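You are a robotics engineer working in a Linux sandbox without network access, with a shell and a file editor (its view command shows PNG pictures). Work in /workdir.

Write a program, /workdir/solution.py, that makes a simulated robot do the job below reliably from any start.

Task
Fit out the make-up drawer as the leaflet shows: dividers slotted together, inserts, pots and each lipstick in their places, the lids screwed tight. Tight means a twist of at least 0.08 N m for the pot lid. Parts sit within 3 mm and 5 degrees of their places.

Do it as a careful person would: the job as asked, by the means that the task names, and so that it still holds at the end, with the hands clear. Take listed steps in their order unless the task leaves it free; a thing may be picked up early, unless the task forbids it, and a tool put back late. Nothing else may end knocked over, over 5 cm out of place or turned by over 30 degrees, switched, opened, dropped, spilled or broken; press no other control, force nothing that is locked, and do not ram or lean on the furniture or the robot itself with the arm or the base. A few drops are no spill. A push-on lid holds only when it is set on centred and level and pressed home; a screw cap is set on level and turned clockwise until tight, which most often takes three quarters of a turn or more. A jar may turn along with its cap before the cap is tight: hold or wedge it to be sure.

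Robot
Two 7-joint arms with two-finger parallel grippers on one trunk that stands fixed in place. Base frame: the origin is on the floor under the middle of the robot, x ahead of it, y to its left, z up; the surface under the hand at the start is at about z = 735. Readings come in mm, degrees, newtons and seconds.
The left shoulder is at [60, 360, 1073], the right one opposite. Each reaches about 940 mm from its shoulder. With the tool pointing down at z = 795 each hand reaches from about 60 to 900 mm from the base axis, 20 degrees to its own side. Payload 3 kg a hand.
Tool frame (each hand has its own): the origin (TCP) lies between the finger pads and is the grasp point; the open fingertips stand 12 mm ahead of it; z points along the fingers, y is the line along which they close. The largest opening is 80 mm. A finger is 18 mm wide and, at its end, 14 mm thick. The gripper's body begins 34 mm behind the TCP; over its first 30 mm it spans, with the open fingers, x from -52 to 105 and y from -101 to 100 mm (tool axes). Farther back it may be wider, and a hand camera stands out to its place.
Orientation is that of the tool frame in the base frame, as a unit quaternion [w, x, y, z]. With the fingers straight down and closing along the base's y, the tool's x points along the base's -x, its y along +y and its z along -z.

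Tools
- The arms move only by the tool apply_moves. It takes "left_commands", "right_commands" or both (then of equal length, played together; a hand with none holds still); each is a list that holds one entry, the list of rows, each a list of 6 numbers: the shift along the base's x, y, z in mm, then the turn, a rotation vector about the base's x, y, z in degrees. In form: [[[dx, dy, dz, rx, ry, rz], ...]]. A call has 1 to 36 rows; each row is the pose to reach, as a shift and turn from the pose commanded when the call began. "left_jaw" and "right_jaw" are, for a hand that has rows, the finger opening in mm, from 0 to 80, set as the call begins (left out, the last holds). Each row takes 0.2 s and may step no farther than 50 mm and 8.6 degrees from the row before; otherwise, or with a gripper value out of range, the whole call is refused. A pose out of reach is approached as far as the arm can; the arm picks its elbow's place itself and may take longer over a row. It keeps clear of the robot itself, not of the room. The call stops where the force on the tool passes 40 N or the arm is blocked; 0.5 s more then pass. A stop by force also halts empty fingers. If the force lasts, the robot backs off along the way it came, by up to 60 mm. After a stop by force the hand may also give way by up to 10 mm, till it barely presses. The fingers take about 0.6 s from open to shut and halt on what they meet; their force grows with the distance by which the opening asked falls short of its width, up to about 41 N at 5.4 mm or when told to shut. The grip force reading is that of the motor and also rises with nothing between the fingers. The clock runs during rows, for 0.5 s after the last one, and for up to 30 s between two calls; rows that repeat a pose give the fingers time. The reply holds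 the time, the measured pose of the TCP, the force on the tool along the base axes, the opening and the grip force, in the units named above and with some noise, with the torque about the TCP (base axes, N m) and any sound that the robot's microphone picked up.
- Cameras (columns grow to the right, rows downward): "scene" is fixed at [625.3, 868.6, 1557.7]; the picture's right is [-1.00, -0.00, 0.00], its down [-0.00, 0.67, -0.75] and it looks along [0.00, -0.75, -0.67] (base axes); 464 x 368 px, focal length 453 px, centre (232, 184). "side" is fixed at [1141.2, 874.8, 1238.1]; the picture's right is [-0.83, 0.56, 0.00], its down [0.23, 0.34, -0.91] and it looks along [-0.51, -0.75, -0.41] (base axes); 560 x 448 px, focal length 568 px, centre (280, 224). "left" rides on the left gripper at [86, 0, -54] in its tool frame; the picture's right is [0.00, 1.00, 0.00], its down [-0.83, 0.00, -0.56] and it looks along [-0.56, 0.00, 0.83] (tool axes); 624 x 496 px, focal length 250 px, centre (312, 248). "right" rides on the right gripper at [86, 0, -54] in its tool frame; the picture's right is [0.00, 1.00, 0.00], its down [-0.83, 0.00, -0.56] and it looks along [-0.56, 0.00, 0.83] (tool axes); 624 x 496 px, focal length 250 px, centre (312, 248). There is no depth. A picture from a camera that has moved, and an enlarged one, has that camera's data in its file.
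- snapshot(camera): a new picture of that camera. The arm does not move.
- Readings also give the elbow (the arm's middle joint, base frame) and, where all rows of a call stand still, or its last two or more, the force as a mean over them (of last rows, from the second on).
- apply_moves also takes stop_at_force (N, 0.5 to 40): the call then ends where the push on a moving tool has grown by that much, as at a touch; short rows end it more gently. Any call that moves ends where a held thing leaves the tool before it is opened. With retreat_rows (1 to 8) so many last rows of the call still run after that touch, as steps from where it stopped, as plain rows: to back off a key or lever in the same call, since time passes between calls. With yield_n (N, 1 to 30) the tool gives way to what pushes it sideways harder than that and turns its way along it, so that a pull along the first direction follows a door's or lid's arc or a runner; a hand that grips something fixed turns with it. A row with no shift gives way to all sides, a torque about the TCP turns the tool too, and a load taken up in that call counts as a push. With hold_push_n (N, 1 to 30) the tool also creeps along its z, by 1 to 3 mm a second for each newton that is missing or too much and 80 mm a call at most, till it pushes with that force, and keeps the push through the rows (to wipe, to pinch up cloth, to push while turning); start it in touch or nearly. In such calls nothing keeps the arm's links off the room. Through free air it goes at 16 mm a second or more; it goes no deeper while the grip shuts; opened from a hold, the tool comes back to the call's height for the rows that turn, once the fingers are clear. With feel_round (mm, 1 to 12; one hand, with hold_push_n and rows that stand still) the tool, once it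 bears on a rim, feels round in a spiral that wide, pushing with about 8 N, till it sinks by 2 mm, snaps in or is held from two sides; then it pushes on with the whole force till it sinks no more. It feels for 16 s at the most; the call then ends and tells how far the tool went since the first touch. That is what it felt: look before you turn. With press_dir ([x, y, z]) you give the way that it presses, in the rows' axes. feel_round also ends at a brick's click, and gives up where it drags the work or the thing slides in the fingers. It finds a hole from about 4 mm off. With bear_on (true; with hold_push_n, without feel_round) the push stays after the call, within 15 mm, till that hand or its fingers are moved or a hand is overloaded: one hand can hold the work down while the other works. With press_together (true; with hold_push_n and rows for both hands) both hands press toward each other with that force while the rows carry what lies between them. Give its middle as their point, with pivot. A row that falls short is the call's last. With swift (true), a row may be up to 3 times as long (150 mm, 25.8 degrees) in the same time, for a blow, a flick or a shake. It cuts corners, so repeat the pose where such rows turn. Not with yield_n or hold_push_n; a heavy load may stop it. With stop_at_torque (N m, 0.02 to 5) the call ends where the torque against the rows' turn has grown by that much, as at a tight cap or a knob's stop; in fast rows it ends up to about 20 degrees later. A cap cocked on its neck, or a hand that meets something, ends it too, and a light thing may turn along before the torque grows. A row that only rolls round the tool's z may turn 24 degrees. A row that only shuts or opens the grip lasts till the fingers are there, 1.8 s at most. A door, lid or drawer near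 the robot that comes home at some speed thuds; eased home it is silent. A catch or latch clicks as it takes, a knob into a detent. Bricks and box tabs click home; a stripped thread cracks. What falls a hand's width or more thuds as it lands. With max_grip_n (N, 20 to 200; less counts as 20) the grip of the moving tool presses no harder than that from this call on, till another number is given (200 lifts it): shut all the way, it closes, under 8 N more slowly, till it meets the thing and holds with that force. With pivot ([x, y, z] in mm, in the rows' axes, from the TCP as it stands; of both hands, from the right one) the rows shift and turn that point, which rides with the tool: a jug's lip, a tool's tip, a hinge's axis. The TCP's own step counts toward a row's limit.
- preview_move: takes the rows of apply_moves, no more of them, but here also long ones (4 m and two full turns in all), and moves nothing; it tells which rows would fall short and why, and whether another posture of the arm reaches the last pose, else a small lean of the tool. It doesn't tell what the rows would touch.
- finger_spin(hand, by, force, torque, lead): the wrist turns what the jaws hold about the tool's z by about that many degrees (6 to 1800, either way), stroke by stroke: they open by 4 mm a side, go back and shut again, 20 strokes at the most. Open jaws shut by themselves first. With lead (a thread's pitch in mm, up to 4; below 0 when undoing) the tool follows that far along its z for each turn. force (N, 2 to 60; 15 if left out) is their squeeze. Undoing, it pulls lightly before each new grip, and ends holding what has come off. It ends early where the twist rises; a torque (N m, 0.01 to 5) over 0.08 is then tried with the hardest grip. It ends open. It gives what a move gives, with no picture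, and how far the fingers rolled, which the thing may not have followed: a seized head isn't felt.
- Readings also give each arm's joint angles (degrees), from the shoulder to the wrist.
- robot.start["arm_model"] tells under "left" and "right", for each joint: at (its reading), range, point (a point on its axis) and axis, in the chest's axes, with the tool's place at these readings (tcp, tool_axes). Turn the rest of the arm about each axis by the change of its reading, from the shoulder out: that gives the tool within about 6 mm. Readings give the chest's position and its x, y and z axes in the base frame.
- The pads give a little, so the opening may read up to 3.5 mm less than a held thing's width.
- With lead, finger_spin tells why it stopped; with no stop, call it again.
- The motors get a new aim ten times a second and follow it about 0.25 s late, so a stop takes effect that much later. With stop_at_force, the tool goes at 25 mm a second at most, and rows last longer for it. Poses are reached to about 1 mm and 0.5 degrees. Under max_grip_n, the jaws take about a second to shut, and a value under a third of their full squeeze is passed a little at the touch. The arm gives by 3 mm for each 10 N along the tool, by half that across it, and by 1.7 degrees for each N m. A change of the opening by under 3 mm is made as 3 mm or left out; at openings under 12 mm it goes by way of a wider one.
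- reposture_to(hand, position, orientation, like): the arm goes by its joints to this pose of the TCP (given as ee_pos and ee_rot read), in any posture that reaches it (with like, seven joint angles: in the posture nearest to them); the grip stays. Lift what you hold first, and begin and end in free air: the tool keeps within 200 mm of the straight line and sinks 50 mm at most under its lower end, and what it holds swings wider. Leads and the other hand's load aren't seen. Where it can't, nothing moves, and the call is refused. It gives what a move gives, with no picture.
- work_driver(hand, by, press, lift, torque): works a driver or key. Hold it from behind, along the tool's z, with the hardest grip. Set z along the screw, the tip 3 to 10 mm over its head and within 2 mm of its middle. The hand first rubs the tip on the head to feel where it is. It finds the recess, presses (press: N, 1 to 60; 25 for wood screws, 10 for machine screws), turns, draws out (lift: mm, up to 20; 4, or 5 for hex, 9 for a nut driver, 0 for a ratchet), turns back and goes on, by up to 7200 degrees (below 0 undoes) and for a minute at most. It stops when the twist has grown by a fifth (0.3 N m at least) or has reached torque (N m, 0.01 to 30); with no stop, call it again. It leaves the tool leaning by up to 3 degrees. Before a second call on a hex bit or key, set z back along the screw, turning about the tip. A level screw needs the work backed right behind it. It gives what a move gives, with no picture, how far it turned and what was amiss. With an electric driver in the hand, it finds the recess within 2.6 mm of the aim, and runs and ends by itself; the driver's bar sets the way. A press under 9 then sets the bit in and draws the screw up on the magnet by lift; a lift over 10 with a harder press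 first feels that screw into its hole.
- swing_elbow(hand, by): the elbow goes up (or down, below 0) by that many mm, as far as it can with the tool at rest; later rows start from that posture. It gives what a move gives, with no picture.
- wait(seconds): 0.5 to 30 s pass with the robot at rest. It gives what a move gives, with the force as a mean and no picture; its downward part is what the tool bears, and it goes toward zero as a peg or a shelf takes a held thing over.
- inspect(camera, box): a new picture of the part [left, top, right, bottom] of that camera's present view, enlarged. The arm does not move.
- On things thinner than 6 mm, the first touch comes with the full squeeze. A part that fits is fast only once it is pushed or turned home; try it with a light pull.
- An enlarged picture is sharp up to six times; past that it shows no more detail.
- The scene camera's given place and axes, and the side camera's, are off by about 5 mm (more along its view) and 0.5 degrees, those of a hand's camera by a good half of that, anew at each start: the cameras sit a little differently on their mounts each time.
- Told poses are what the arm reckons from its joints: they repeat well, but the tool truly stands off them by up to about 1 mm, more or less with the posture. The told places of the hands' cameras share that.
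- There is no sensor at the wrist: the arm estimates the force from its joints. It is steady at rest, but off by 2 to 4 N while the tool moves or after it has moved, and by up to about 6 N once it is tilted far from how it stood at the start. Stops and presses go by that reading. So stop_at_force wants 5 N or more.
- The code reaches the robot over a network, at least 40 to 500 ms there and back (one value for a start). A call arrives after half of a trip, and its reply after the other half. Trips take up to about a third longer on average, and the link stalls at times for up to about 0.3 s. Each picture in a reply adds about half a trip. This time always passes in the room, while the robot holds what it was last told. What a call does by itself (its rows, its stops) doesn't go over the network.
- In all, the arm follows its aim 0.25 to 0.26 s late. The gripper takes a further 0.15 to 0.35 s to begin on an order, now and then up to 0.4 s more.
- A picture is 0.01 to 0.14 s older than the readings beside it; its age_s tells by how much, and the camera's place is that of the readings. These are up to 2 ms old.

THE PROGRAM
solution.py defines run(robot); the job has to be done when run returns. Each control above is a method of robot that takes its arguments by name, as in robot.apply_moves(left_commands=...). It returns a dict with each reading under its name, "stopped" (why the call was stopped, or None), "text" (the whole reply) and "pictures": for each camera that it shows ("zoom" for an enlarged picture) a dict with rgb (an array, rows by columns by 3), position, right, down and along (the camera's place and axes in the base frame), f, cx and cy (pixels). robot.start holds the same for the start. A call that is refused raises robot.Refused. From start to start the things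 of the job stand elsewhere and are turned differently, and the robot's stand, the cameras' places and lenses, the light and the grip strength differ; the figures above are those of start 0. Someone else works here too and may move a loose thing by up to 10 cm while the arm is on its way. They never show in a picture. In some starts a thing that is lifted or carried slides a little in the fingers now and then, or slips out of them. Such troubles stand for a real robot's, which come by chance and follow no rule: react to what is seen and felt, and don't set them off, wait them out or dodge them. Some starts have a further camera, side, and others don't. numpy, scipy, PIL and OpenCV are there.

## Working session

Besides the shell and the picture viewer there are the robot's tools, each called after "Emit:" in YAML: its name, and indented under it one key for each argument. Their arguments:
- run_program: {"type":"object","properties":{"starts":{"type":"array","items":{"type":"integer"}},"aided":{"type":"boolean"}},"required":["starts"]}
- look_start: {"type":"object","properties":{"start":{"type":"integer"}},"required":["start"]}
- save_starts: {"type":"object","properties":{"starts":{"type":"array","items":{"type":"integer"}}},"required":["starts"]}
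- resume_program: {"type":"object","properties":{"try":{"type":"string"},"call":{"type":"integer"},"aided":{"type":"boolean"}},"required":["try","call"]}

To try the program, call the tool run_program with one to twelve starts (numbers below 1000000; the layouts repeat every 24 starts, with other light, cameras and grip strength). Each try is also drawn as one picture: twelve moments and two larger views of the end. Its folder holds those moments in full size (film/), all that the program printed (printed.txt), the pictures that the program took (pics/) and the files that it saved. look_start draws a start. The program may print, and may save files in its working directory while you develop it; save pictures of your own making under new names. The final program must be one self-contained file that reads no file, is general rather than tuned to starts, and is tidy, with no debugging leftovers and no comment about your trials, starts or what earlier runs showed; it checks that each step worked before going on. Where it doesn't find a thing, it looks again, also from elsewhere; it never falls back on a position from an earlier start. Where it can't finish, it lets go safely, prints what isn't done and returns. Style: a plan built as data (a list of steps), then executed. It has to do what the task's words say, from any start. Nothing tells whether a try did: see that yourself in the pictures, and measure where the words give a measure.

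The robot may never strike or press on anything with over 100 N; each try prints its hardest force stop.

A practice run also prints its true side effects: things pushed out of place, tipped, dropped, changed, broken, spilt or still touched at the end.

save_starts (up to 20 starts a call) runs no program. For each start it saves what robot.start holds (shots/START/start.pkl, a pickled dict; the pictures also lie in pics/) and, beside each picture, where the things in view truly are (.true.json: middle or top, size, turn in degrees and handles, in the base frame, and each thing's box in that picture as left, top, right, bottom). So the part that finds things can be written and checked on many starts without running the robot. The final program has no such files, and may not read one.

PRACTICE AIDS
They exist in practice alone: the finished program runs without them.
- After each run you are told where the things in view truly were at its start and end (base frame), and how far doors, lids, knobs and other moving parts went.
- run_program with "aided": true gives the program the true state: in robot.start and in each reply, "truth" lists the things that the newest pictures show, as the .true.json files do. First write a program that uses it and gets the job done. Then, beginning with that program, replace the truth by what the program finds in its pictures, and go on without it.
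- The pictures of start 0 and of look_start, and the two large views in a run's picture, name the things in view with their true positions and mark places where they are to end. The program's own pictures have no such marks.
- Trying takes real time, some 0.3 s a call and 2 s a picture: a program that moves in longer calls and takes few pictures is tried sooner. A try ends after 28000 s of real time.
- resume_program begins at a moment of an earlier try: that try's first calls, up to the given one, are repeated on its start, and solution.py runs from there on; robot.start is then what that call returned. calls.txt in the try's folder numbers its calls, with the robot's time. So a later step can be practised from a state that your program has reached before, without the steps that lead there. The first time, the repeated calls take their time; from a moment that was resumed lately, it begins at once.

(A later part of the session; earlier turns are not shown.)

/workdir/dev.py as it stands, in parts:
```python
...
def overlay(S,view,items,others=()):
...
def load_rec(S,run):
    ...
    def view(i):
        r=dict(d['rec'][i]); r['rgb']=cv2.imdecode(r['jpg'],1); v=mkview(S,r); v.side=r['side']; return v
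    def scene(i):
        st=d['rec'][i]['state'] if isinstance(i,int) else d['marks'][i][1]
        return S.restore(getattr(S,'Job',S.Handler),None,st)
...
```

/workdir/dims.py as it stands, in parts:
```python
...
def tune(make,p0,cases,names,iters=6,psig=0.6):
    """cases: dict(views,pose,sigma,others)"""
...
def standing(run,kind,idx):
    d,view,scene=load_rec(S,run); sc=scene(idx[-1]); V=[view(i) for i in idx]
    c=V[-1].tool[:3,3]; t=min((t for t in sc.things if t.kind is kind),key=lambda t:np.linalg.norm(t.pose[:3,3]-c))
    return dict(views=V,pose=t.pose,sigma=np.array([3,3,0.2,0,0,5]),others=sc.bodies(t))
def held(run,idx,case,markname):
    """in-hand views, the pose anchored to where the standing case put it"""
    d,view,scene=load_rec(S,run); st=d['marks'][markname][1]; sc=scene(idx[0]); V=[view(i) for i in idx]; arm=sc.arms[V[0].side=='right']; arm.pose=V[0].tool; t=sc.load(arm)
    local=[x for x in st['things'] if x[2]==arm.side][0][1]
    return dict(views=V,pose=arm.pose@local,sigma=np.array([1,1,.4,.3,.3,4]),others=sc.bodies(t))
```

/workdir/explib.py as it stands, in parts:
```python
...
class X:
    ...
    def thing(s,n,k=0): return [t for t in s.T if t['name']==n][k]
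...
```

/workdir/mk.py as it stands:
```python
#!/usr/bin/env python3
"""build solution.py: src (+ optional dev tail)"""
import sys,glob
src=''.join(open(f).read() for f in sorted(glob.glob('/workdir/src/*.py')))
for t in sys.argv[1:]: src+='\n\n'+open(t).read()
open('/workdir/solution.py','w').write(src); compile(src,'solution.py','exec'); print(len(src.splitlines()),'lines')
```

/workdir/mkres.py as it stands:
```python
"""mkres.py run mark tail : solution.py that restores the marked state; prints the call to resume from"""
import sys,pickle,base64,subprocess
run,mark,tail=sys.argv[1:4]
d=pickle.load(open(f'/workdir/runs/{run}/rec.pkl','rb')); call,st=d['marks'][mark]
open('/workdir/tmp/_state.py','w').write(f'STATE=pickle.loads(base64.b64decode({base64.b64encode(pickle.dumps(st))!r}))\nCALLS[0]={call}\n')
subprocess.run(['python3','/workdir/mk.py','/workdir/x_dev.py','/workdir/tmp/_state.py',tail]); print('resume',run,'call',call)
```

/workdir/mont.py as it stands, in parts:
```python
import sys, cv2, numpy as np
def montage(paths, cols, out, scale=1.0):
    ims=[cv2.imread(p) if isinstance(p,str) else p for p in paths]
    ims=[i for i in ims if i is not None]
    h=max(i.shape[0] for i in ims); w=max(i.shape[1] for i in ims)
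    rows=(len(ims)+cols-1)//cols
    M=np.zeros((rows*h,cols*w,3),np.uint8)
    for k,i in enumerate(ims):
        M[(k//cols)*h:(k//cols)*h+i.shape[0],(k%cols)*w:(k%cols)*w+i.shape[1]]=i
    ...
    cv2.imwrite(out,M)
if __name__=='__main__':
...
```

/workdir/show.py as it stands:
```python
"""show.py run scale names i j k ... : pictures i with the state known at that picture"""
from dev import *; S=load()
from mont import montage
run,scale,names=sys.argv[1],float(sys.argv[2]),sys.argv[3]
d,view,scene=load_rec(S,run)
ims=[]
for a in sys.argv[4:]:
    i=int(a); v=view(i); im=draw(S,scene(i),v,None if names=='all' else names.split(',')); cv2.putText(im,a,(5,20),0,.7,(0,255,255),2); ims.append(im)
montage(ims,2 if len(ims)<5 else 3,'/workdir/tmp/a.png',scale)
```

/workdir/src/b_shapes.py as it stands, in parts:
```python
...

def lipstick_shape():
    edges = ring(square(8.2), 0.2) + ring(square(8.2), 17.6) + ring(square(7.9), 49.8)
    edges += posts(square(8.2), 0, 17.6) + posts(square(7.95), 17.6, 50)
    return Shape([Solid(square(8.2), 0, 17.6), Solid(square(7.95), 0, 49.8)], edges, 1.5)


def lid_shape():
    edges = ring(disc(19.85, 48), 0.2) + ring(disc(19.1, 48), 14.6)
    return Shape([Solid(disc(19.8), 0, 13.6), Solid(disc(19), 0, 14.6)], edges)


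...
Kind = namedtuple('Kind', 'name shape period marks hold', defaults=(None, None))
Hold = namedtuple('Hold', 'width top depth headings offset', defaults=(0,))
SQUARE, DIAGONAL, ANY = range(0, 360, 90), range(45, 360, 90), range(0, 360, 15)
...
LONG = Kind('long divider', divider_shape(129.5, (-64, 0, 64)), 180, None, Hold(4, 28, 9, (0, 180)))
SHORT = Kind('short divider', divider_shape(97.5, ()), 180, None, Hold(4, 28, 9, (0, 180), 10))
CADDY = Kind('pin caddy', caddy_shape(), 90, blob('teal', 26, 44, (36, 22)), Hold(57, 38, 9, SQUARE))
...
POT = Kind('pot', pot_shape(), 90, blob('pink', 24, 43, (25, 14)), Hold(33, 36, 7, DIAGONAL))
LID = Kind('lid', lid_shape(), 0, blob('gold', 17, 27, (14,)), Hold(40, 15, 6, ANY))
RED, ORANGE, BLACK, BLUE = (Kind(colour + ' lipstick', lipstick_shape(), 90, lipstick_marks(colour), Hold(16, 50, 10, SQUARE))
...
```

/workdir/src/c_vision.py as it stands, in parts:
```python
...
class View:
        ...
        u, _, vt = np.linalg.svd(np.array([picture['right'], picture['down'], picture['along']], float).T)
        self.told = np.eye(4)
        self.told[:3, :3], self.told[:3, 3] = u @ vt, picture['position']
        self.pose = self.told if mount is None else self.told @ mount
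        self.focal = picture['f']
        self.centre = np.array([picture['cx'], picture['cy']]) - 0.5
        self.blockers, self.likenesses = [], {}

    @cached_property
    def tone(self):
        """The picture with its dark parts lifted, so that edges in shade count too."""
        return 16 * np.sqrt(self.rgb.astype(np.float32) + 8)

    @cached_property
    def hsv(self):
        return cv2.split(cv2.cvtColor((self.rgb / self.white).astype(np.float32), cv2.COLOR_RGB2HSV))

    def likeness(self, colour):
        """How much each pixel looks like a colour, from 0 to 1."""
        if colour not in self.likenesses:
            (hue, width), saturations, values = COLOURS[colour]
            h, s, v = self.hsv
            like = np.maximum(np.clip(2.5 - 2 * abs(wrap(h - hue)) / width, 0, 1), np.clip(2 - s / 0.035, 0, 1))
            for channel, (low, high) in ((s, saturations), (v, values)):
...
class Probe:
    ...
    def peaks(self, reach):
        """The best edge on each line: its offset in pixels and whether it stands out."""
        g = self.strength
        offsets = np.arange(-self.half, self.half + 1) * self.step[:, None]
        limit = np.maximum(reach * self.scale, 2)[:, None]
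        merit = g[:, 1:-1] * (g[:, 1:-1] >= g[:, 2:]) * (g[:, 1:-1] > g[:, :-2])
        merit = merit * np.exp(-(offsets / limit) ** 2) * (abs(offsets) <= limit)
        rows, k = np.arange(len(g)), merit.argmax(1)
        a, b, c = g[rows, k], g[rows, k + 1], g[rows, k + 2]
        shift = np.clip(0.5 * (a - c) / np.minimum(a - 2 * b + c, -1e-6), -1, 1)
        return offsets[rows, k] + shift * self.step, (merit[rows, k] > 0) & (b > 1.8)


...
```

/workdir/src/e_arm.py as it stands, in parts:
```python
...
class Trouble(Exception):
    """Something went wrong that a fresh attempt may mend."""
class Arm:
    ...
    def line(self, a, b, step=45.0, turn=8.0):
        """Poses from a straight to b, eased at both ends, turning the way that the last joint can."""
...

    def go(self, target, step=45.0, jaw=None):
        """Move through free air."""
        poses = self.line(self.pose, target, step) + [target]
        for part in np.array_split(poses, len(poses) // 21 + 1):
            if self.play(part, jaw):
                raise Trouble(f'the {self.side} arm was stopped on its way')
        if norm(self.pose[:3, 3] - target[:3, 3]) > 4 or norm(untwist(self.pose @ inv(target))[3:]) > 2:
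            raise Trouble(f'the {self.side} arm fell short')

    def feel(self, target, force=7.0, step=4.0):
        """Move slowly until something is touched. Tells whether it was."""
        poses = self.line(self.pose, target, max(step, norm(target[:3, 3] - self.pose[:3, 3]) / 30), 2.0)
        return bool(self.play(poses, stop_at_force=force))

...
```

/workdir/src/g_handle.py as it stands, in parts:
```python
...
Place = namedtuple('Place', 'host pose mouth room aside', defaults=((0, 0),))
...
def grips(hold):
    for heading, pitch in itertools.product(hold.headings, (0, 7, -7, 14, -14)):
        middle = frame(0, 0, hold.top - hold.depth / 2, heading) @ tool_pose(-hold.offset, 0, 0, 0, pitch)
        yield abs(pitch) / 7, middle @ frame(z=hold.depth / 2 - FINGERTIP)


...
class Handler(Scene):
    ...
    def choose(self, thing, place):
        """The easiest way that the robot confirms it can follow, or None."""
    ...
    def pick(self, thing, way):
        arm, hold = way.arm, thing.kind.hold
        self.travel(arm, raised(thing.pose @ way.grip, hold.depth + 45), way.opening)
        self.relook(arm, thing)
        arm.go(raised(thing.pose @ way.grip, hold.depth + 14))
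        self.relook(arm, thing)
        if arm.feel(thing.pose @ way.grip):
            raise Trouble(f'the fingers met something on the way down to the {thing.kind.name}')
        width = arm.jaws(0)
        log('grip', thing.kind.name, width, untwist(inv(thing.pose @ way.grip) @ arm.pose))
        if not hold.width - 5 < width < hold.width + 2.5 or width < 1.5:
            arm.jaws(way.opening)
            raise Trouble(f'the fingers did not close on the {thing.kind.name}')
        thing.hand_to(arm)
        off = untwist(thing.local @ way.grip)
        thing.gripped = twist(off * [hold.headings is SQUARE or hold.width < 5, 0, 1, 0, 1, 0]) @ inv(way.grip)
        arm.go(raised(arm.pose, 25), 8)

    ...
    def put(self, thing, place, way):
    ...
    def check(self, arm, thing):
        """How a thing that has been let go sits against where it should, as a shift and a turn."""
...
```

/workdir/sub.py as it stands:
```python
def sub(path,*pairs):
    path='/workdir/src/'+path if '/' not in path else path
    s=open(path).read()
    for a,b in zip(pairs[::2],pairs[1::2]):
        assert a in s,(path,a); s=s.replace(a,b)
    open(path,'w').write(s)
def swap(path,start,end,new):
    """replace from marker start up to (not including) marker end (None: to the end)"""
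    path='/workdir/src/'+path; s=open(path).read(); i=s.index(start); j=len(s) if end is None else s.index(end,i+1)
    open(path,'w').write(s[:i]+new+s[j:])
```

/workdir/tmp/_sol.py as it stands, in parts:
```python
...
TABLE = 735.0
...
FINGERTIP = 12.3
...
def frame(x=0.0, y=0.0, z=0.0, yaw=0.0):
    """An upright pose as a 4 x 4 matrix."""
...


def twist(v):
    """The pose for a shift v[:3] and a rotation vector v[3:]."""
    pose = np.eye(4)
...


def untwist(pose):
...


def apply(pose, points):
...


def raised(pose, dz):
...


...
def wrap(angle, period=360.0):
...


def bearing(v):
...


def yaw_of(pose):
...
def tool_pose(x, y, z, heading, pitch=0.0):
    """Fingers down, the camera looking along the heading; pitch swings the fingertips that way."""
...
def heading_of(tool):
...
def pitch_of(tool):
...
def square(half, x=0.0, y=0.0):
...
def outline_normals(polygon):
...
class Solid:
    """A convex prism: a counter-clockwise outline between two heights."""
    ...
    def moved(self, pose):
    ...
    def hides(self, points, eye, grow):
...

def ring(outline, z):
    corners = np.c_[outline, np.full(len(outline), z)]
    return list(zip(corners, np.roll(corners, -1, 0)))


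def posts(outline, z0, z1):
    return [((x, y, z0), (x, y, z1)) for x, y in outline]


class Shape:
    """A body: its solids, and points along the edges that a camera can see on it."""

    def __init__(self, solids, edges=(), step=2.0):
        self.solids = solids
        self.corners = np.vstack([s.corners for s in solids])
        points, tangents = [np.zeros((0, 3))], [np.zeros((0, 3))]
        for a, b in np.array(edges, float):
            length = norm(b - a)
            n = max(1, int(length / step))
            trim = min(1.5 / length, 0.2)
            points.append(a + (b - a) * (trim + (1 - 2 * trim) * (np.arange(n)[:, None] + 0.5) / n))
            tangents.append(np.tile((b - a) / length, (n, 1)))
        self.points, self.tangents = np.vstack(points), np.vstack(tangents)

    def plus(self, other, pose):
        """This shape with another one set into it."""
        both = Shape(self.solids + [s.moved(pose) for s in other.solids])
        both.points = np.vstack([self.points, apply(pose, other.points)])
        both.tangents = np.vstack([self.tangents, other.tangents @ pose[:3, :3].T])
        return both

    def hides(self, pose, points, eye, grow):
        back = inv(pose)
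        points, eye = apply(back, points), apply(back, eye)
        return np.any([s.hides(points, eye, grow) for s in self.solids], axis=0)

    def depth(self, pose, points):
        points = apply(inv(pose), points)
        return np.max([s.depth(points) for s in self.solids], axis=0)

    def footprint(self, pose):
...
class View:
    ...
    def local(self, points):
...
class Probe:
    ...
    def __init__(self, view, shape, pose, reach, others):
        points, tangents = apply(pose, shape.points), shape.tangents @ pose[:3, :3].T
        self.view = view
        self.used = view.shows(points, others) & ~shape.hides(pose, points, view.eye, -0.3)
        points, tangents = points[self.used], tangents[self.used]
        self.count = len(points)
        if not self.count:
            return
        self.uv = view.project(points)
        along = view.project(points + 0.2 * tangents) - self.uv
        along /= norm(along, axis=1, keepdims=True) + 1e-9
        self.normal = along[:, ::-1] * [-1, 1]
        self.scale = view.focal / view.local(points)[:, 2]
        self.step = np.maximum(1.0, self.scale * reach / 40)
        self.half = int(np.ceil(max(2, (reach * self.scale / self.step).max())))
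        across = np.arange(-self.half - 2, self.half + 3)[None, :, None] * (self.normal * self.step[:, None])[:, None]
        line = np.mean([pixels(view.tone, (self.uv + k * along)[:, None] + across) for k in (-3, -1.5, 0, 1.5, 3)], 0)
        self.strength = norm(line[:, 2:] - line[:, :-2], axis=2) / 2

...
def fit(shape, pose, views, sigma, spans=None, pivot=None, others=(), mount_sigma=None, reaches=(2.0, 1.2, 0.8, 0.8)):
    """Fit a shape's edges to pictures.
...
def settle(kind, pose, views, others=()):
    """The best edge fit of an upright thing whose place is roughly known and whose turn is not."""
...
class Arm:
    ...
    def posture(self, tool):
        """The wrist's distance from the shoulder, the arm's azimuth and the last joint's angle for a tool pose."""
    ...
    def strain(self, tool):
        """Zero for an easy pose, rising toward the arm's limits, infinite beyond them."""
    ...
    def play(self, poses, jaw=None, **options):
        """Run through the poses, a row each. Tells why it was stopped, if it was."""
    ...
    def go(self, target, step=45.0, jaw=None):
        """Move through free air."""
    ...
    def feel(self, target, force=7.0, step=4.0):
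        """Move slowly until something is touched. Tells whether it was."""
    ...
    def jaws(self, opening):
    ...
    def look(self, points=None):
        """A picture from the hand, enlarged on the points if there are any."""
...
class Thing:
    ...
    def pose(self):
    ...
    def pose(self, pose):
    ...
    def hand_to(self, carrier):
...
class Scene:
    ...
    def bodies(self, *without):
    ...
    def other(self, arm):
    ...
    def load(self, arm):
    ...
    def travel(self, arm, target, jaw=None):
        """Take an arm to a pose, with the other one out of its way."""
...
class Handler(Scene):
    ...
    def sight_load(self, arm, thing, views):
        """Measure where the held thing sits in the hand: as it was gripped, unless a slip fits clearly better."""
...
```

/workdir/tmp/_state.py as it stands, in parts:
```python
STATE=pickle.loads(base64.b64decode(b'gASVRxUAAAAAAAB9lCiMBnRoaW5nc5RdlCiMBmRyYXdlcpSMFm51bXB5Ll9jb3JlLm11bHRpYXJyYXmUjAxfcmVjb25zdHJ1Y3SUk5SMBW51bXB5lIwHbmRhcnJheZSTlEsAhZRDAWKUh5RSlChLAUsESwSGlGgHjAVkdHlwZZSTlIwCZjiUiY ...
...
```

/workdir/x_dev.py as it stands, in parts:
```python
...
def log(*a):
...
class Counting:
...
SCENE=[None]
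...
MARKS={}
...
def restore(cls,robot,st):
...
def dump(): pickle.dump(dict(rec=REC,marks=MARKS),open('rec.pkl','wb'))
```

View /workdir/tmp/a.png

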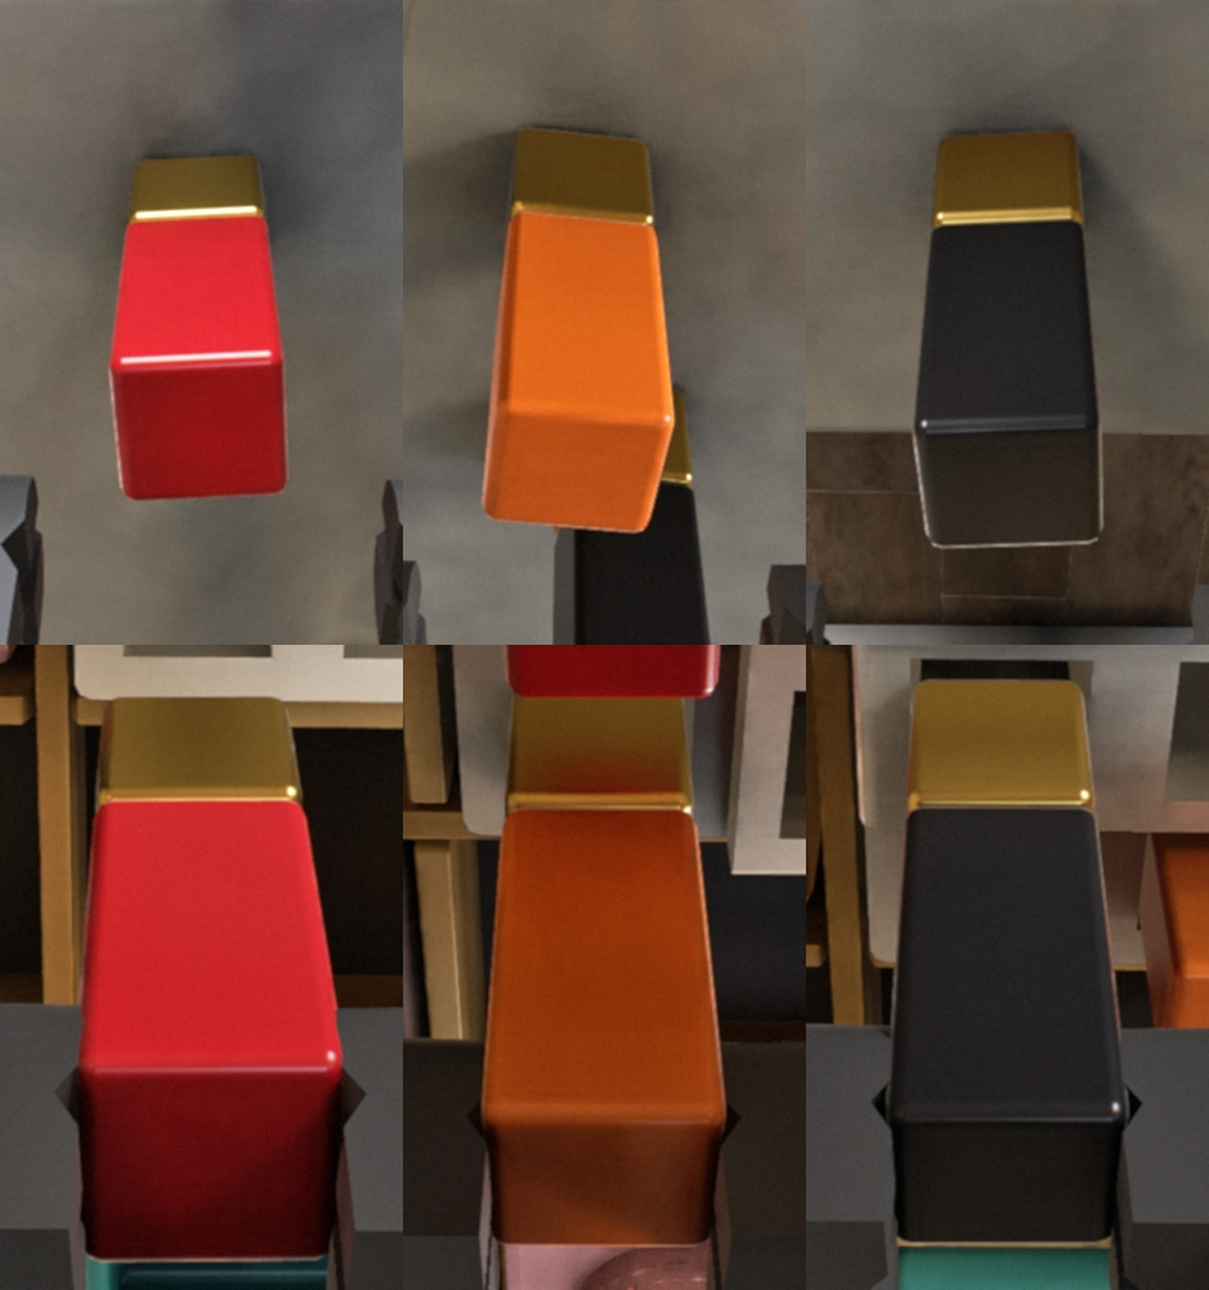

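```bash
cd /workdir && python3 - <<'E'
from sub import *
swap('a_geom.py','def ring(','    def hides(self, pose','''def ring(outline, z):
    corners = np.c_[outline, np.full(len(outline), z)]
    return list(zip(corners, np.roll(corners, -1, 0)))


def posts(outline, z0, z1):
    return [((x, y, z0), (x, y, z1)) for x, y in outline]


def rounded(outline, z0, z1, radius):
    """The solid and the edges of a prism whose edges are rounded off. Each edge comes with its bulge."""
    normals = np.c_[outline_normals(outline), np.zeros(len(outline))]
    mitres = (normals + np.roll(normals, 1, 0)) / (1 + (normals * np.roll(normals, 1, 0)).sum(1, keepdims=True))
    core, edges = outline - radius * mitres[:, :2], []
    for z, up in ((z0 + radius, -1), (z1 - radius, 1)):
        for (a, b), bulge in zip(ring(core, z), (normals + [0, 0, up]) * radius * 0.707):
            edges.append((a + bulge, b + bulge, bulge))
    if len(outline) == 4:
        edges += [(a + bulge, b + bulge, bulge)
                  for (a, b), bulge in zip(posts(core, z0 + radius, z1 - radius), mitres * radius * 0.707)]
    return Solid(outline - 0.3 * radius * mitres[:, :2], z0, z1 - 0.3 * radius), edges


class Shape:
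    """A body: its solids, and points along the edges that a camera can see on it."""

    def __init__(self, solids, edges=(), step=2.0):
        self.solids = solids
        self.corners = np.vstack([s.corners for s in solids])
        samples = []
        for edge in edges:
            a, b, bulge = np.array((*edge, (0, 0, 0))[:3], float)
            length = norm(b - a)
            count, trim = max(1, int(length / step)), min(1.0 / length, 0.2)
            shares = trim + (1 - 2 * trim) * (np.arange(count) + 0.5) / count
            samples += [(a + share * (b - a), (b - a) / length, bulge) for share in shares]
        self.points, self.tangents, self.bulges = np.reshape(samples, (-1, 3, 3)).transpose(1, 0, 2)

    def plus(self, other, pose):
        """This shape with another one set into it."""
        both = Shape(self.solids + [s.moved(pose) for s in other.solids])
        both.points = np.vstack([self.points, apply(pose, other.points)])
        both.tangents = np.vstack([self.tangents, other.tangents @ pose[:3, :3].T])
        both.bulges = np.vstack([self.bulges, other.bulges @ pose[:3, :3].T])
        return both

    def seen_from(self, pose, eye):
        """Where the edge points appear: a rounded edge that forms the outline is seen where the view grazes it."""
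        side = np.cross(self.tangents, self.points - apply(inv(pose), eye))
        side /= norm(side, axis=1, keepdims=True)
        lean, radius = (side * self.bulges).sum(1, keepdims=True), norm(self.bulges, axis=1, keepdims=True)
        return apply(pose, self.points + (abs(lean) > 0.707 * radius) * (np.sign(lean) * radius * side - self.bulges))

''')
sub('c_vision.py','''        points, tangents = points[self.used], tangents[self.used]
''','''        points, tangents = shape.seen_from(pose, view.eye)[self.used], tangents[self.used]
''')
E
cat > t10.py <<'E'
from dims import *
from _sol import ring,square,posts,Shape,Solid,rounded
def make(p):
    b,c,zj,top,r=p
    (s1,e1),(s2,e2)=rounded(square(b),0,zj,r),rounded(square(c),zj,top,r)
    return Shape([s1,s2],e1[:4]+e1[8:]+e2,1.5)
r='020_start12'
C=[standing(r,S.RED,[0,1]),standing(r,S.ORANGE,[19,20]),standing(r,S.BLACK,[38,39])]
C+=[held(r,[3,5],0,'picked0'),held(r,[22,24],0,'picked2'),held(r,[41,43],0,'picked4')]
p=tune(make,[8.5,8.35,18,50,1.3],C,'b c zj top r'.split(),8)
im=[overlay(S,c['views'][-1],[(make(p),c['pose'])],c['others'])[:,160:470] for c in C]
from mont import montage
montage(im,3,'tmp/a.png',1.2)
E
python3 t10.py
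```

```text
{'b': 8.5, 'c': 8.43, 'zj': 18.05, 'top': 50.05, 'r': 1.33}
sd [0.14 0.14 0.17 0.26 0.49]
tight share [0.64 0.61 0.68 0.59 0.41 0.54]
[[ 0.15 -0.15 -0.04 -0.    0.    1.8 ]
 [ 0.01 -0.43  0.01  0.    0.    0.85]
 [ 0.22 -0.33 -0.03  0.    0.    0.6 ]
 [ 0.22 -1.08  0.04  0.05  0.14  0.36]
 [-0.63  0.26  0.13 -0.03  0.03 -4.99]
 [-0.12 -0.92  0.2   0.07  0.21 -4.51]]
```

View /workdir/tmp/a.png

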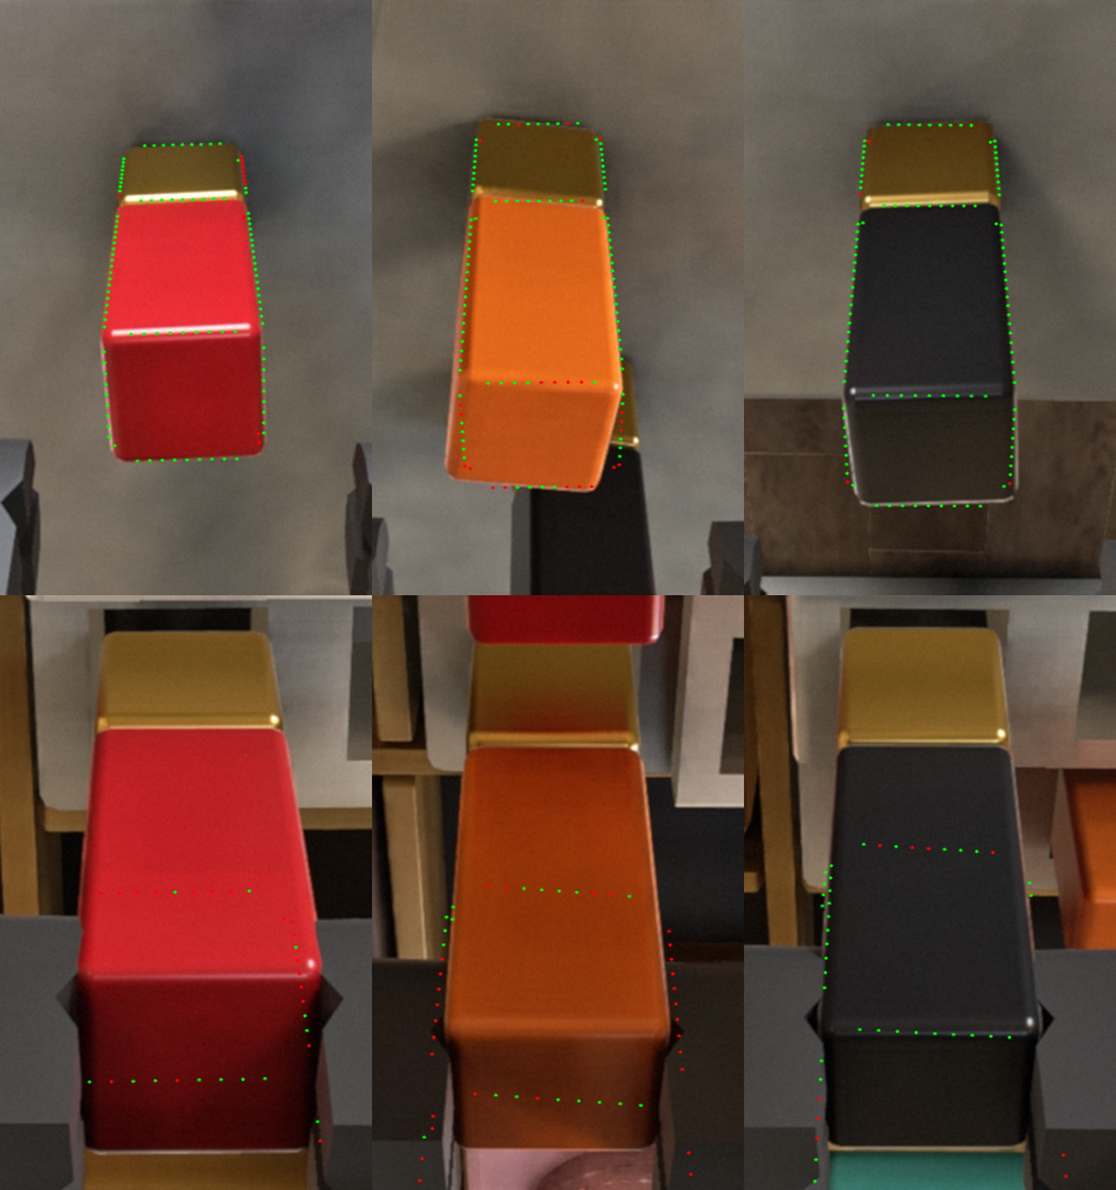

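```bash
cd /workdir && python3 - <<'E'
from sub import *
swap('b_shapes.py','def lipstick_shape','def lid_shape','''def lipstick_shape():
    (base, base_edges), (cap, cap_edges) = rounded(square(8.5), 0, 18, 1.3), rounded(square(8.45), 18, 50, 1.3)
    return Shape([base, cap], base_edges[:4] + base_edges[8:] + cap_edges, 1.5)


''')
sub('c_vision.py','''    @cached_property
    def hsv''','''    @cached_property
    def grain(self):
        """The edge strength that noise alone gives."""
        smooth = self.tone[:-8:2] + self.tone[1:-7:2] + self.tone[3:-5:2] + self.tone[5:-3:2] + self.tone[6:-2:2]
        return np.median(norm(smooth[::4, 2:] - smooth[::4, :-2], axis=2)) / 10

    @cached_property
    def hsv''','(b > 1.8)','(b > max(1.5, 2.4 * self.view.grain))')
E
cat > t11.py <<'E'
from dims import *
r='020_start12'; d,view,scene=load_rec(S,r)
print([round(float(view(i).grain),2) for i in (0,1,2,3,17,18,19,20)])
for k,idx,yaw in ((S.RED,(0,1),-148),(S.ORANGE,(19,20),-83),(S.BLACK,(38,39),-177)):
    c=standing(r,k,list(idx))
    for V in ([c['views'][0]],[c['views'][1]],c['views']):
        f=S.settle(k,c['pose'],V,c['others']); print(k.name,f.pose[:2,3],round(S.wrap(S.yaw_of(f.pose)-yaw,90),1),round(f.score,2))
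for m,idx in (('picked0',(2,4,6,8)),('picked2',(21,23,25,27,29)),('picked4',(40,42))):
  for i in idx:
    sc=scene(i); arm=sc.arms[0]; t=sc.load(arm); V=[view(i),view(i+1)]; arm.pose=V[0].tool
    l=[x for x in d['marks'][m][1]['things'] if x[2]=='left'][0][1]; t.gripped=l
    sc.sight_load(arm,t,V)
E
python3 t11.py
```

```text
[0.64, 0.65, 0.73, 0.97, 0.88, 0.94, 0.73, 0.7]
red lipstick [338.52 285.65] 1.0 0.96
red lipstick [338.12 285.61] 0.9 0.96
red lipstick [338.22 285.58] 0.0 0.93
orange lipstick [371.92 103.26] -3.8 0.92
orange lipstick [372.01 103.55] 1.2 0.93
orange lipstick [372.01 103.81] 1.2 0.89
black lipstick [412.22 120.06] -3.5 0.89
black lipstick [412.63 120.07] -0.7 0.97
black lipstick [412.96 120.13] 1.9 0.95
load [-1.42  0.41 -0.36  0.34  0.33  0.6 ] 0.96 [ 0.36  0.38 -1.79  0.37 -0.3   0.8 ] 0.96 102
load [-1.91  0.35  0.22  0.4   0.54  2.11] 0.96 [-4.51  0.28  2.08  0.27  1.68  0.44] 0.91 152
load [-1.96  0.38  0.03  0.27  0.72  0.49] 0.93 [-3.28  0.34  1.    0.21  1.32  0.38] 0.92 145
load [-1.89  0.43  0.21  0.45  0.57  1.83] 0.93 [-4.43  0.34  2.04  0.28  1.65  0.52] 0.92 152
load [ 0.96  0.99 -0.68 -0.04  0.44 -0.32] 0.92 [ 1.75  1.01 -1.25  0.03 -0.   -0.26] 0.93 99
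load [ 0.62  1.01  0.02  0.   -0.3   0.02] 0.91 [-1.52  1.05  1.36 -0.02  1.72 -0.23] 0.95 123
load [ 0.49  1.05 -0.11 -0.05  0.28 -0.21] 0.87 [-1.45  1.04  1.35 -0.07  1.74 -0.3 ] 0.95 113
load [ 0.61  1.05 -0.28 -0.08  0.22 -0.26] 0.87 [-1.48  1.06  1.29 -0.1   1.81 -0.37] 0.96 116
load [ 0.5   1.   -0.28 -0.12  0.32 -0.13] 0.88 [-1.52  0.97  1.2  -0.2   1.92 -0.27] 0.93 107
load [-1.37  0.7  -0.07  0.45  0.37  0.72] 0.94 [-2.27  0.69  0.6   0.4   0.96  0.59] 0.93 118
load [-1.62  0.59  0.24  0.1   0.6   0.14] 0.97 [-2.5   0.58  0.75  0.08  1.58  0.09] 0.97 130
```

```bash
cd /workdir && python3 - <<'E'
from sub import *
sub('b_shapes.py',"'width top depth headings offset', defaults=(0,)","'width top depth headings offsets', defaults=((0,),)","Hold(4, 28, 9, (0, 180), 10)","Hold(4, 28, 9, (0, 180), (10,))","Hold(40, 15, 6, ANY)","Hold(40, 15, 7, ANY, (5, -5))")
sub('g_handle.py','for heading, pitch in itertools.product(hold.headings, (0, 7, -7, 14, -14)):','for heading, offset, pitch in itertools.product(hold.headings, hold.offsets, (0, 7, -7, 14, -14)):','-hold.offset,','-offset,',
"        thing.gripped = twist(off * [hold.headings is SQUARE or hold.width < 5, 0, 1, 0, 1, 0]) @ inv(way.grip)","        thing.gripped = twist(off * [thing.kind is not POT, 0, 1, 0, 1, 0]) @ inv(way.grip)")
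E
cat > x_e.py <<'E'
def run(robot):
    try:
        sc=restore(Handler,Counting(robot),STATE); SCENE[0]=sc
        one=lambda k: [t for t in sc.things if t.kind is k and t.carrier is None][0]
        D=sc.drawer; pots=[t for t in sc.things if t.kind is POT]
        for pot in pots[:2]:
            log('pot',pot.local[:3,3])
            t=one(LID); place=Place(pot,frame(0,0,26),36,.4)
            t0=time.time(); way=sc.choose(t,place)
            if way is None: log('NO WAY'); continue
            log('way',time.time()-t0,way.arm.side,way.grip[:3,3],heading_of(way.grip),pitch_of(way.grip),heading_of(pot.local@way.goal@way.grip),way.opening,way.release,way.drop)
            sc.pick(t,way); mark(sc,f'picked{len(MARKS)}')
            try: sc.put(t,place,way)
            except Trouble as e:
                log('TROUBLE',e); arm=way.arm; arm.look(t.corners); arm.jaws(way.release); t.hand_to(pot); arm.go(raised(arm.pose,40),8)
            sc.check(way.arm,t); mark(sc,f'put{len(MARKS)}')
    except Exception: log(traceback.format_exc())
    dump()
E
python3 mkres.py 020_start12 put5 x_e.py
```

```text
1279 lines
resume 020_start12 call 583
```

Emit:
resume_program:
  try: "020_start12"
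  call: 583

```text
start 12: the program ran to its end; ended at 710 s after 50 calls; force stops 0; side effects: none; picture: runs/021_start12/film.png
truly, at the start (base frame, mm): make-up drawer middle [543.0, 454.0, 769.0], turned 80.0 degrees; long divider middle [567.0, 836.0, 759.0], turned 11.0 degrees; long divider middle [574.0, 801.0, 759.0], turned 11.0 degrees; short divider middle [580.0, 767.0, 759.0], turned 11.0 degrees; short divider middle [587.0, 733.0, 759.0], turned 11.0 degrees; short divider middle [594.0, 698.0, 759.0], turned 11.0 degrees; lipstick stand middle [665.0, 230.0, 755.0], turned 143.0 degrees; ring pad middle [552.0, 246.0, 755.0], turned -90.0 degrees; pin caddy middle [463.0, 238.0, 754.0], turned -85.0 degrees; red lipstick middle [337.0, 285.0, 760.0], turned -148.0 degrees; orange lipstick middle [371.0, 103.0, 760.0], turned -83.0 degrees; black lipstick middle [412.0, 120.0, 760.0], turned -177.0 degrees; blue lipstick middle [308.0, 396.0, 760.0], turned -113.0 degrees; square pot middle [373.0, 184.0, 753.0], turned -80.0 degrees; square pot middle [468.0, 154.0, 753.0], turned -99.0 degrees; square pot middle [544.0, 172.0, 753.0], turned -92.0 degrees
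truly, at the end (base frame, mm): make-up drawer middle [543.0, 453.0, 769.0], turned 80.0 degrees; long divider middle [554.0, 451.0, 755.0], turned -100.0 degrees; long divider middle [492.0, 462.0, 755.0], turned -100.0 degrees; short divider middle [534.0, 520.0, 755.0], turned -10.0 degrees; short divider middle [523.0, 457.0, 755.0], turned -10.0 degrees; short divider middle [512.0, 394.0, 755.0], turned -10.0 degrees; lipstick stand middle [454.0, 438.0, 761.0], turned 79.0 degrees; ring pad middle [529.0, 488.0, 761.0], turned -100.0 degrees; pin caddy middle [581.0, 415.0, 760.0], turned -99.0 degrees; red lipstick middle [465.0, 422.0, 772.0], turned -100.0 degrees; orange lipstick middle [470.0, 448.0, 772.0], turned -11.0 degrees; black lipstick middle [438.0, 428.0, 778.0], turned -101.0 degrees; blue lipstick middle [308.0, 396.0, 760.0], turned -113.0 degrees; square pot middle [602.0, 541.0, 759.0], turned -10.0 degrees; square pot middle [476.0, 563.0, 759.0], turned -9.0 degrees; square pot middle [444.0, 374.0, 759.0], turned -100.0 degrees
```

```bash
cd /workdir && cut -c1-170 runs/021_start12/log.txt | grep -v "stopped"
```

```text
[587/0] pot [-96. -64.   6.]
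[588/0] way 1.42 left [-2.87  0.   20.04] 0. -14. -135. 54 43. 0
[591/1] relook lid [ -0.88   0.41   0.    -0.     0.   -10.  ] 0.99 71
[593/2] relook lid [ -0.33  -0.14  -0.    -0.     0.   -10.  ] 0.99 71
[595/2] grip lid 38. [-0.16 -0.67 -0.   -0.16 -0.15 -0.08]
[596/2] == mark picked0
[601/4] load [-0.7   0.61 -0.19  0.08  0.85  0.28] 1. [-0.6   0.6  -0.3   0.08  1.06  0.26] 0.99 100
[601/4] host [-0.55  0.44 -0.75  0.04 -0.05 -0.25] 0.95 148
[604/6] load [-0.51  0.56 -0.34  0.03  0.73  0.09] 1. [-0.38  0.56 -0.48  0.02  0.94  0.07] 0.99 109
[604/6] host [ 0.25  0.4  -0.26 -0.    0.01  0.04] 0.94 87
[604/6] miss [0.14 0.17] 0.09
[605/6] down True 4.88 [ 1.47 -0.47  4.88  0.04 -0.12 -0.07] [-0.4  0.5  2.4] [-0.11 -0.03  0.13]
[605/6] TROUBLE the lid did not go in
[610/9] host [-0.77  0.02 -0.15 -0.16 -0.24  0.03] 0.84 709
[610/9] check lid [-0.89  0.89  1.2  -0.06  0.96  0.  ] 0.88 144
[610/9] == mark put1
[610/9] pot [-96.  64.   6.]
[611/9] way 7.08 left [ 6.17  3.56 20.04] 30. -14. -45. 54 43. 4
[615/10] relook lid [ -0.44   0.65   0.    -0.     0.   -10.  ] 0.97 71
[617/11] relook lid [ -0.16  -0.04   0.    -0.     0.   -10.  ] 0.99 70
[619/11] grip lid 38.4 [-0.14  0.32 -0.51  0.22 -0.08  0.08]
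[620/11] == mark picked2
[625/13] load [ 0.49  0.61 -0.08 -0.08  2.34 -0.24] 0.97 [ 0.5   0.59 -0.15 -0.14  2.94 -0.45] 0.99 105
[625/13] host [ 0.25 -0.11 -0.29  0.03  0.02 -0.23] 0.92 78
[628/15] load [ 0.48  0.64 -0.   -0.04  2.37 -0.08] 0.97 [ 0.48  0.61 -0.07 -0.14  3.1  -0.37] 0.99 118
[628/15] host [-0.12  0.18 -0.26  0.    0.01  0.17] 0.93 45
[628/15] miss [0.02 0.23] 0.25
[629/15] down True 1.53 [ 0.03  0.08  5.53 -0.12  0.47  0.06] [-0.5  0.7  2.8] [-0.05 -0.01  0.21]
[633/17] host [ 0.86  0.22 -0.28 -0.04  0.01 -0.04] 0.72 553
[633/17] check lid [-0.44 -0.98  6.19 -0.69  0.58  0.  ] 0.86 138
[633/17] == mark put3
```

```bash
cd /workdir && python3 show.py 021_start12 0.62 lid,pot 4 5 6 7 8 13 14 15 16; cp tmp/a.png tmp/b.png; python3 - <<'E'
from dev import *; S=load()
from mont import montage
d,view,scene=load_rec(S,'021_start12')
montage([view(i).rgb[...,::-1] for i in (4,6,8,13,15,16)],3,'tmp/a.png',0.7)
E
```

```text
(no output)
```

View /workdir/tmp/a.png

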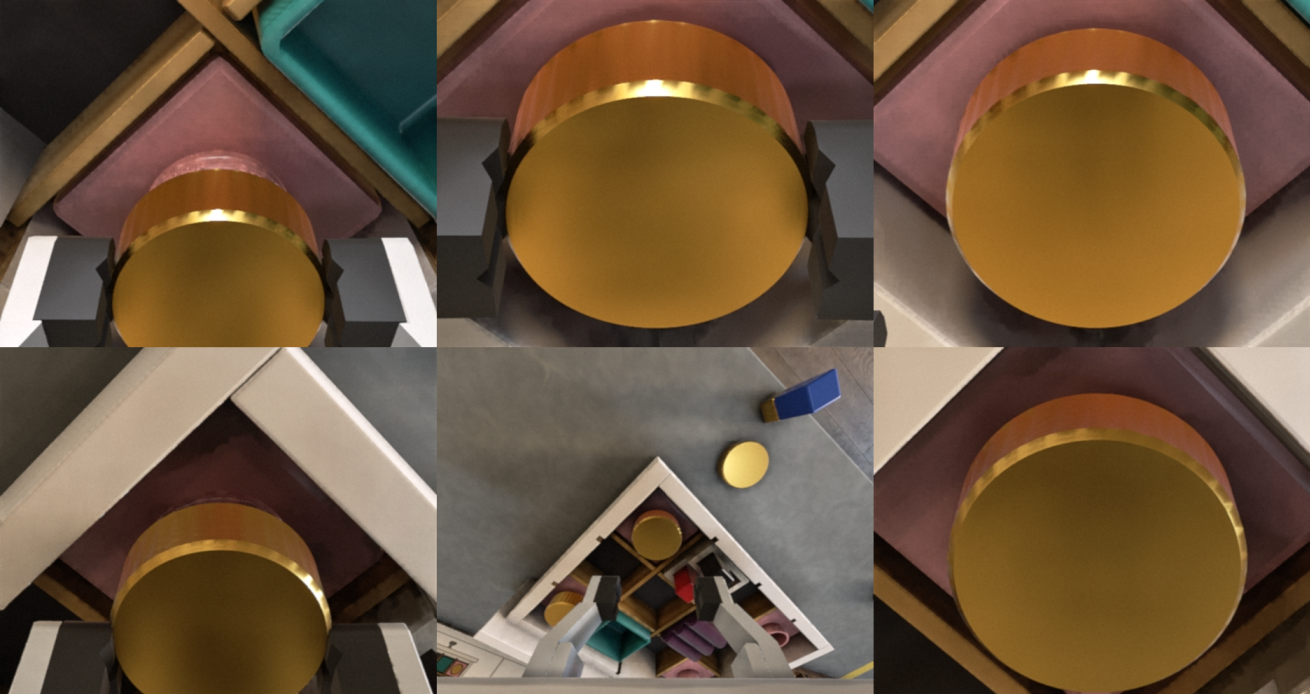

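```bash
cd /workdir && cat > x_f.py <<'E'
def run(robot):
    try:
        sc=restore(Handler,Counting(robot),STATE); SCENE[0]=sc; arm=sc.arms[0]
        lids=[t for t in sc.things if t.kind is LID and t.carrier is not None]
        for lid,push,opening in zip(lids[::-1],(15,10),(14,14)):
            pot=lid.carrier; lid.local=frame(0,0,31.3); top=apply(lid.pose,[0,0,15]); az=bearing(top-arm.shoulder)
            for stroke in range(2):
                tool=tool_pose(*top[:2],top[2]+FINGERTIP+25,az+100); log('strain',arm.strain(tool),arm.posture(tool))
                sc.travel(arm,tool,opening); arm.jaws(opening)
                views=[arm.look(np.vstack([pot.corners,lid.corners]))]
                f=fit(LID.shape,lid.pose,views,[2,2,.3,0,0,0],[3,3,0,0,0,0],others=sc.bodies(lid)); log('lid',untwist(inv(lid.pose)@f.pose),f.score)
                top=apply(f.pose,[0,0,15]); tool=tool_pose(*top[:2],top[2]+FINGERTIP+3,az+100); arm.go(tool,8)
                log('touch',arm.feel(raised(tool,-12),6,1.5),arm.pose[2,3]-FINGERTIP-TABLE,arm.force,arm.moment)
                arm.play([arm.pose]*6,hold_push_n=push); log('push',arm.pose[2,3]-FINGERTIP-TABLE,arm.force,arm.moment)
                for k in range(1,10):
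                    p=arm.pose; st=arm.play([p@frame(yaw=a) for a in (5,10,15,20,25,30,30,30)],hold_push_n=push)
                    log('turn',30*k,round(arm.pose[2,3]-FINGERTIP-TABLE,2),arm.pose[:2,3]-top[:2],arm.force,arm.moment)
                arm.go(raised(arm.pose,30),8); arm.look(np.vstack([pot.corners,lid.corners]))
    except Exception: log(traceback.format_exc())
    dump()
E
python3 mkres.py 021_start12 put3 x_f.py
```

```text
1281 lines
resume 021_start12 call 633
```

Emit:
resume_program:
  try: "021_start12"
  call: 633

```text
start 12: the program ran to its end; ended at 745 s after 21 calls; force stops 0; side effects: none; picture: runs/022_start12/film.png
truly, at the start (base frame, mm): make-up drawer middle [543.0, 454.0, 769.0], turned 80.0 degrees; long divider middle [567.0, 836.0, 759.0], turned 11.0 degrees; long divider middle [574.0, 801.0, 759.0], turned 11.0 degrees; short divider middle [580.0, 767.0, 759.0], turned 11.0 degrees; short divider middle [587.0, 733.0, 759.0], turned 11.0 degrees; short divider middle [594.0, 698.0, 759.0], turned 11.0 degrees; lipstick stand middle [665.0, 230.0, 755.0], turned 143.0 degrees; ring pad middle [552.0, 246.0, 755.0], turned -90.0 degrees; pin caddy middle [463.0, 238.0, 754.0], turned -85.0 degrees; red lipstick middle [337.0, 285.0, 760.0], turned -148.0 degrees; orange lipstick middle [371.0, 103.0, 760.0], turned -83.0 degrees; black lipstick middle [412.0, 120.0, 760.0], turned -177.0 degrees; blue lipstick middle [308.0, 396.0, 760.0], turned -113.0 degrees; square pot middle [373.0, 184.0, 753.0], turned -80.0 degrees; square pot middle [468.0, 154.0, 753.0], turned -99.0 degrees; square pot middle [544.0, 172.0, 753.0], turned -92.0 degrees
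truly, at the end (base frame, mm): make-up drawer middle [543.0, 453.0, 769.0], turned 80.0 degrees; long divider middle [554.0, 451.0, 755.0], turned -100.0 degrees; long divider middle [492.0, 462.0, 755.0], turned -100.0 degrees; short divider middle [534.0, 520.0, 755.0], turned -10.0 degrees; short divider middle [523.0, 457.0, 755.0], turned -10.0 degrees; short divider middle [512.0, 394.0, 755.0], turned -10.0 degrees; lipstick stand middle [454.0, 438.0, 761.0], turned 79.0 degrees; ring pad middle [529.0, 488.0, 761.0], turned -100.0 degrees; pin caddy middle [581.0, 415.0, 760.0], turned -99.0 degrees; red lipstick middle [465.0, 422.0, 772.0], turned -100.0 degrees; orange lipstick middle [470.0, 448.0, 772.0], turned -11.0 degrees; black lipstick middle [438.0, 428.0, 778.0], turned -101.0 degrees; blue lipstick middle [308.0, 396.0, 760.0], turned -113.0 degrees; square pot middle [602.0, 541.0, 759.0], turned -10.0 degrees; square pot middle [476.0, 563.0, 759.0], turned -9.0 degrees; square pot middle [446.0, 374.0, 759.0], turned -101.0 degrees
```

```bash
cd /workdir && cut -c1-170 runs/022_start12/log.txt
```

```text
[637/0] strain 2.6 (np.float64(299.4686107577355), np.float64(2.220341060600511), np.float64(100.0))
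[641/1] lid [-1.46 -0.65 -0.05 -0.    0.    0.  ] 0.97
[643/1]    stopped: stopped in row 7 (left hand): the force on the tool changed by as much as was asked; the commanded pose now lies on the row's line, as far along as th
[643/1] touch True 51. [-0.4  0.6  2.5] [-0.05  0.03  0.03]
[644/1] push 50.9 [-1.9  2.7 13.8] [-0.09  0.08  0.03]
[645/1] turn 30 50.7 [ 0.57 -0.45] [-1.4 -1.2 14.7] [-0.25  0.24 -0.02]
[646/1] turn 60 50.5 [ 0.27 -0.45] [-2.8 -1.4 15.4] [-0.14  0.12 -0.02]
[647/1] turn 90 50.7 [ 0.67 -0.65] [ 0.2 -0.3 15.8] [-0.06  0.09 -0.13]
[648/1] turn 120 50.5 [ 0.87 -0.85] [-1.1  0.  16.9] [-0.31  0.19  0.09]
[649/1] turn 150 50.4 [ 0.37 -1.05] [-0.4 -0.1 17.6] [-0.2   0.32  0.01]
[650/1] turn 180 50.2 [-0.33 -0.85] [-1.8 -1.9 13.9] [-0.12  0.4  -0.07]
[651/1] turn 210 50.1 [-0.33 -0.65] [-2.  -0.4 13.8] [-0.17  0.2   0.02]
[652/1] turn 240 49.8 [-0.23 -0.75] [-1.8  0.7 15.1] [0.15 0.33 0.03]
[653/1] turn 270 49.7 [-0.63 -0.45] [-1.8  1.6 17.1] [ 0.07  0.29 -0.05]
[654/1] Traceback (most recent call last):
  File "solution.py", line 1279, in run
    arm.go(raised(arm.pose,30),8); arm.look(np.vstack([pot.corners,lid.corners]))
    ~~~~~~^^^^^^^^^^^^^^^^^^^^^^^
  File "solution.py", line 781, in go
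    raise Trouble(f'the {self.side} arm fell short')
<run_path>.Trouble: the left arm fell short
```

```bash
cd /workdir && python3 - <<'E'
from sub import *
swap('e_arm.py','    def go(','    def feel(','''    def go(self, target, step=45.0, jaw=None):
        """Move through free air."""
        for _ in range(2):
            poses = self.line(self.pose, target, step) + [target]
            for part in np.array_split(poses, len(poses) // 21 + 1):
                if self.play(part, jaw):
                    raise Trouble(f'the {self.side} arm was stopped on its way')
            if norm(self.pose[:3, 3] - target[:3, 3]) < 3 and norm(untwist(self.pose @ inv(target))[3:]) < 2:
                return
        raise Trouble(f'the {self.side} arm fell short')

''')
E
sed -i 's/range(2):/range(3):/' x_f.py; python3 mkres.py 021_start12 put3 x_f.py
```

```text
1283 lines
resume 021_start12 call 633
```

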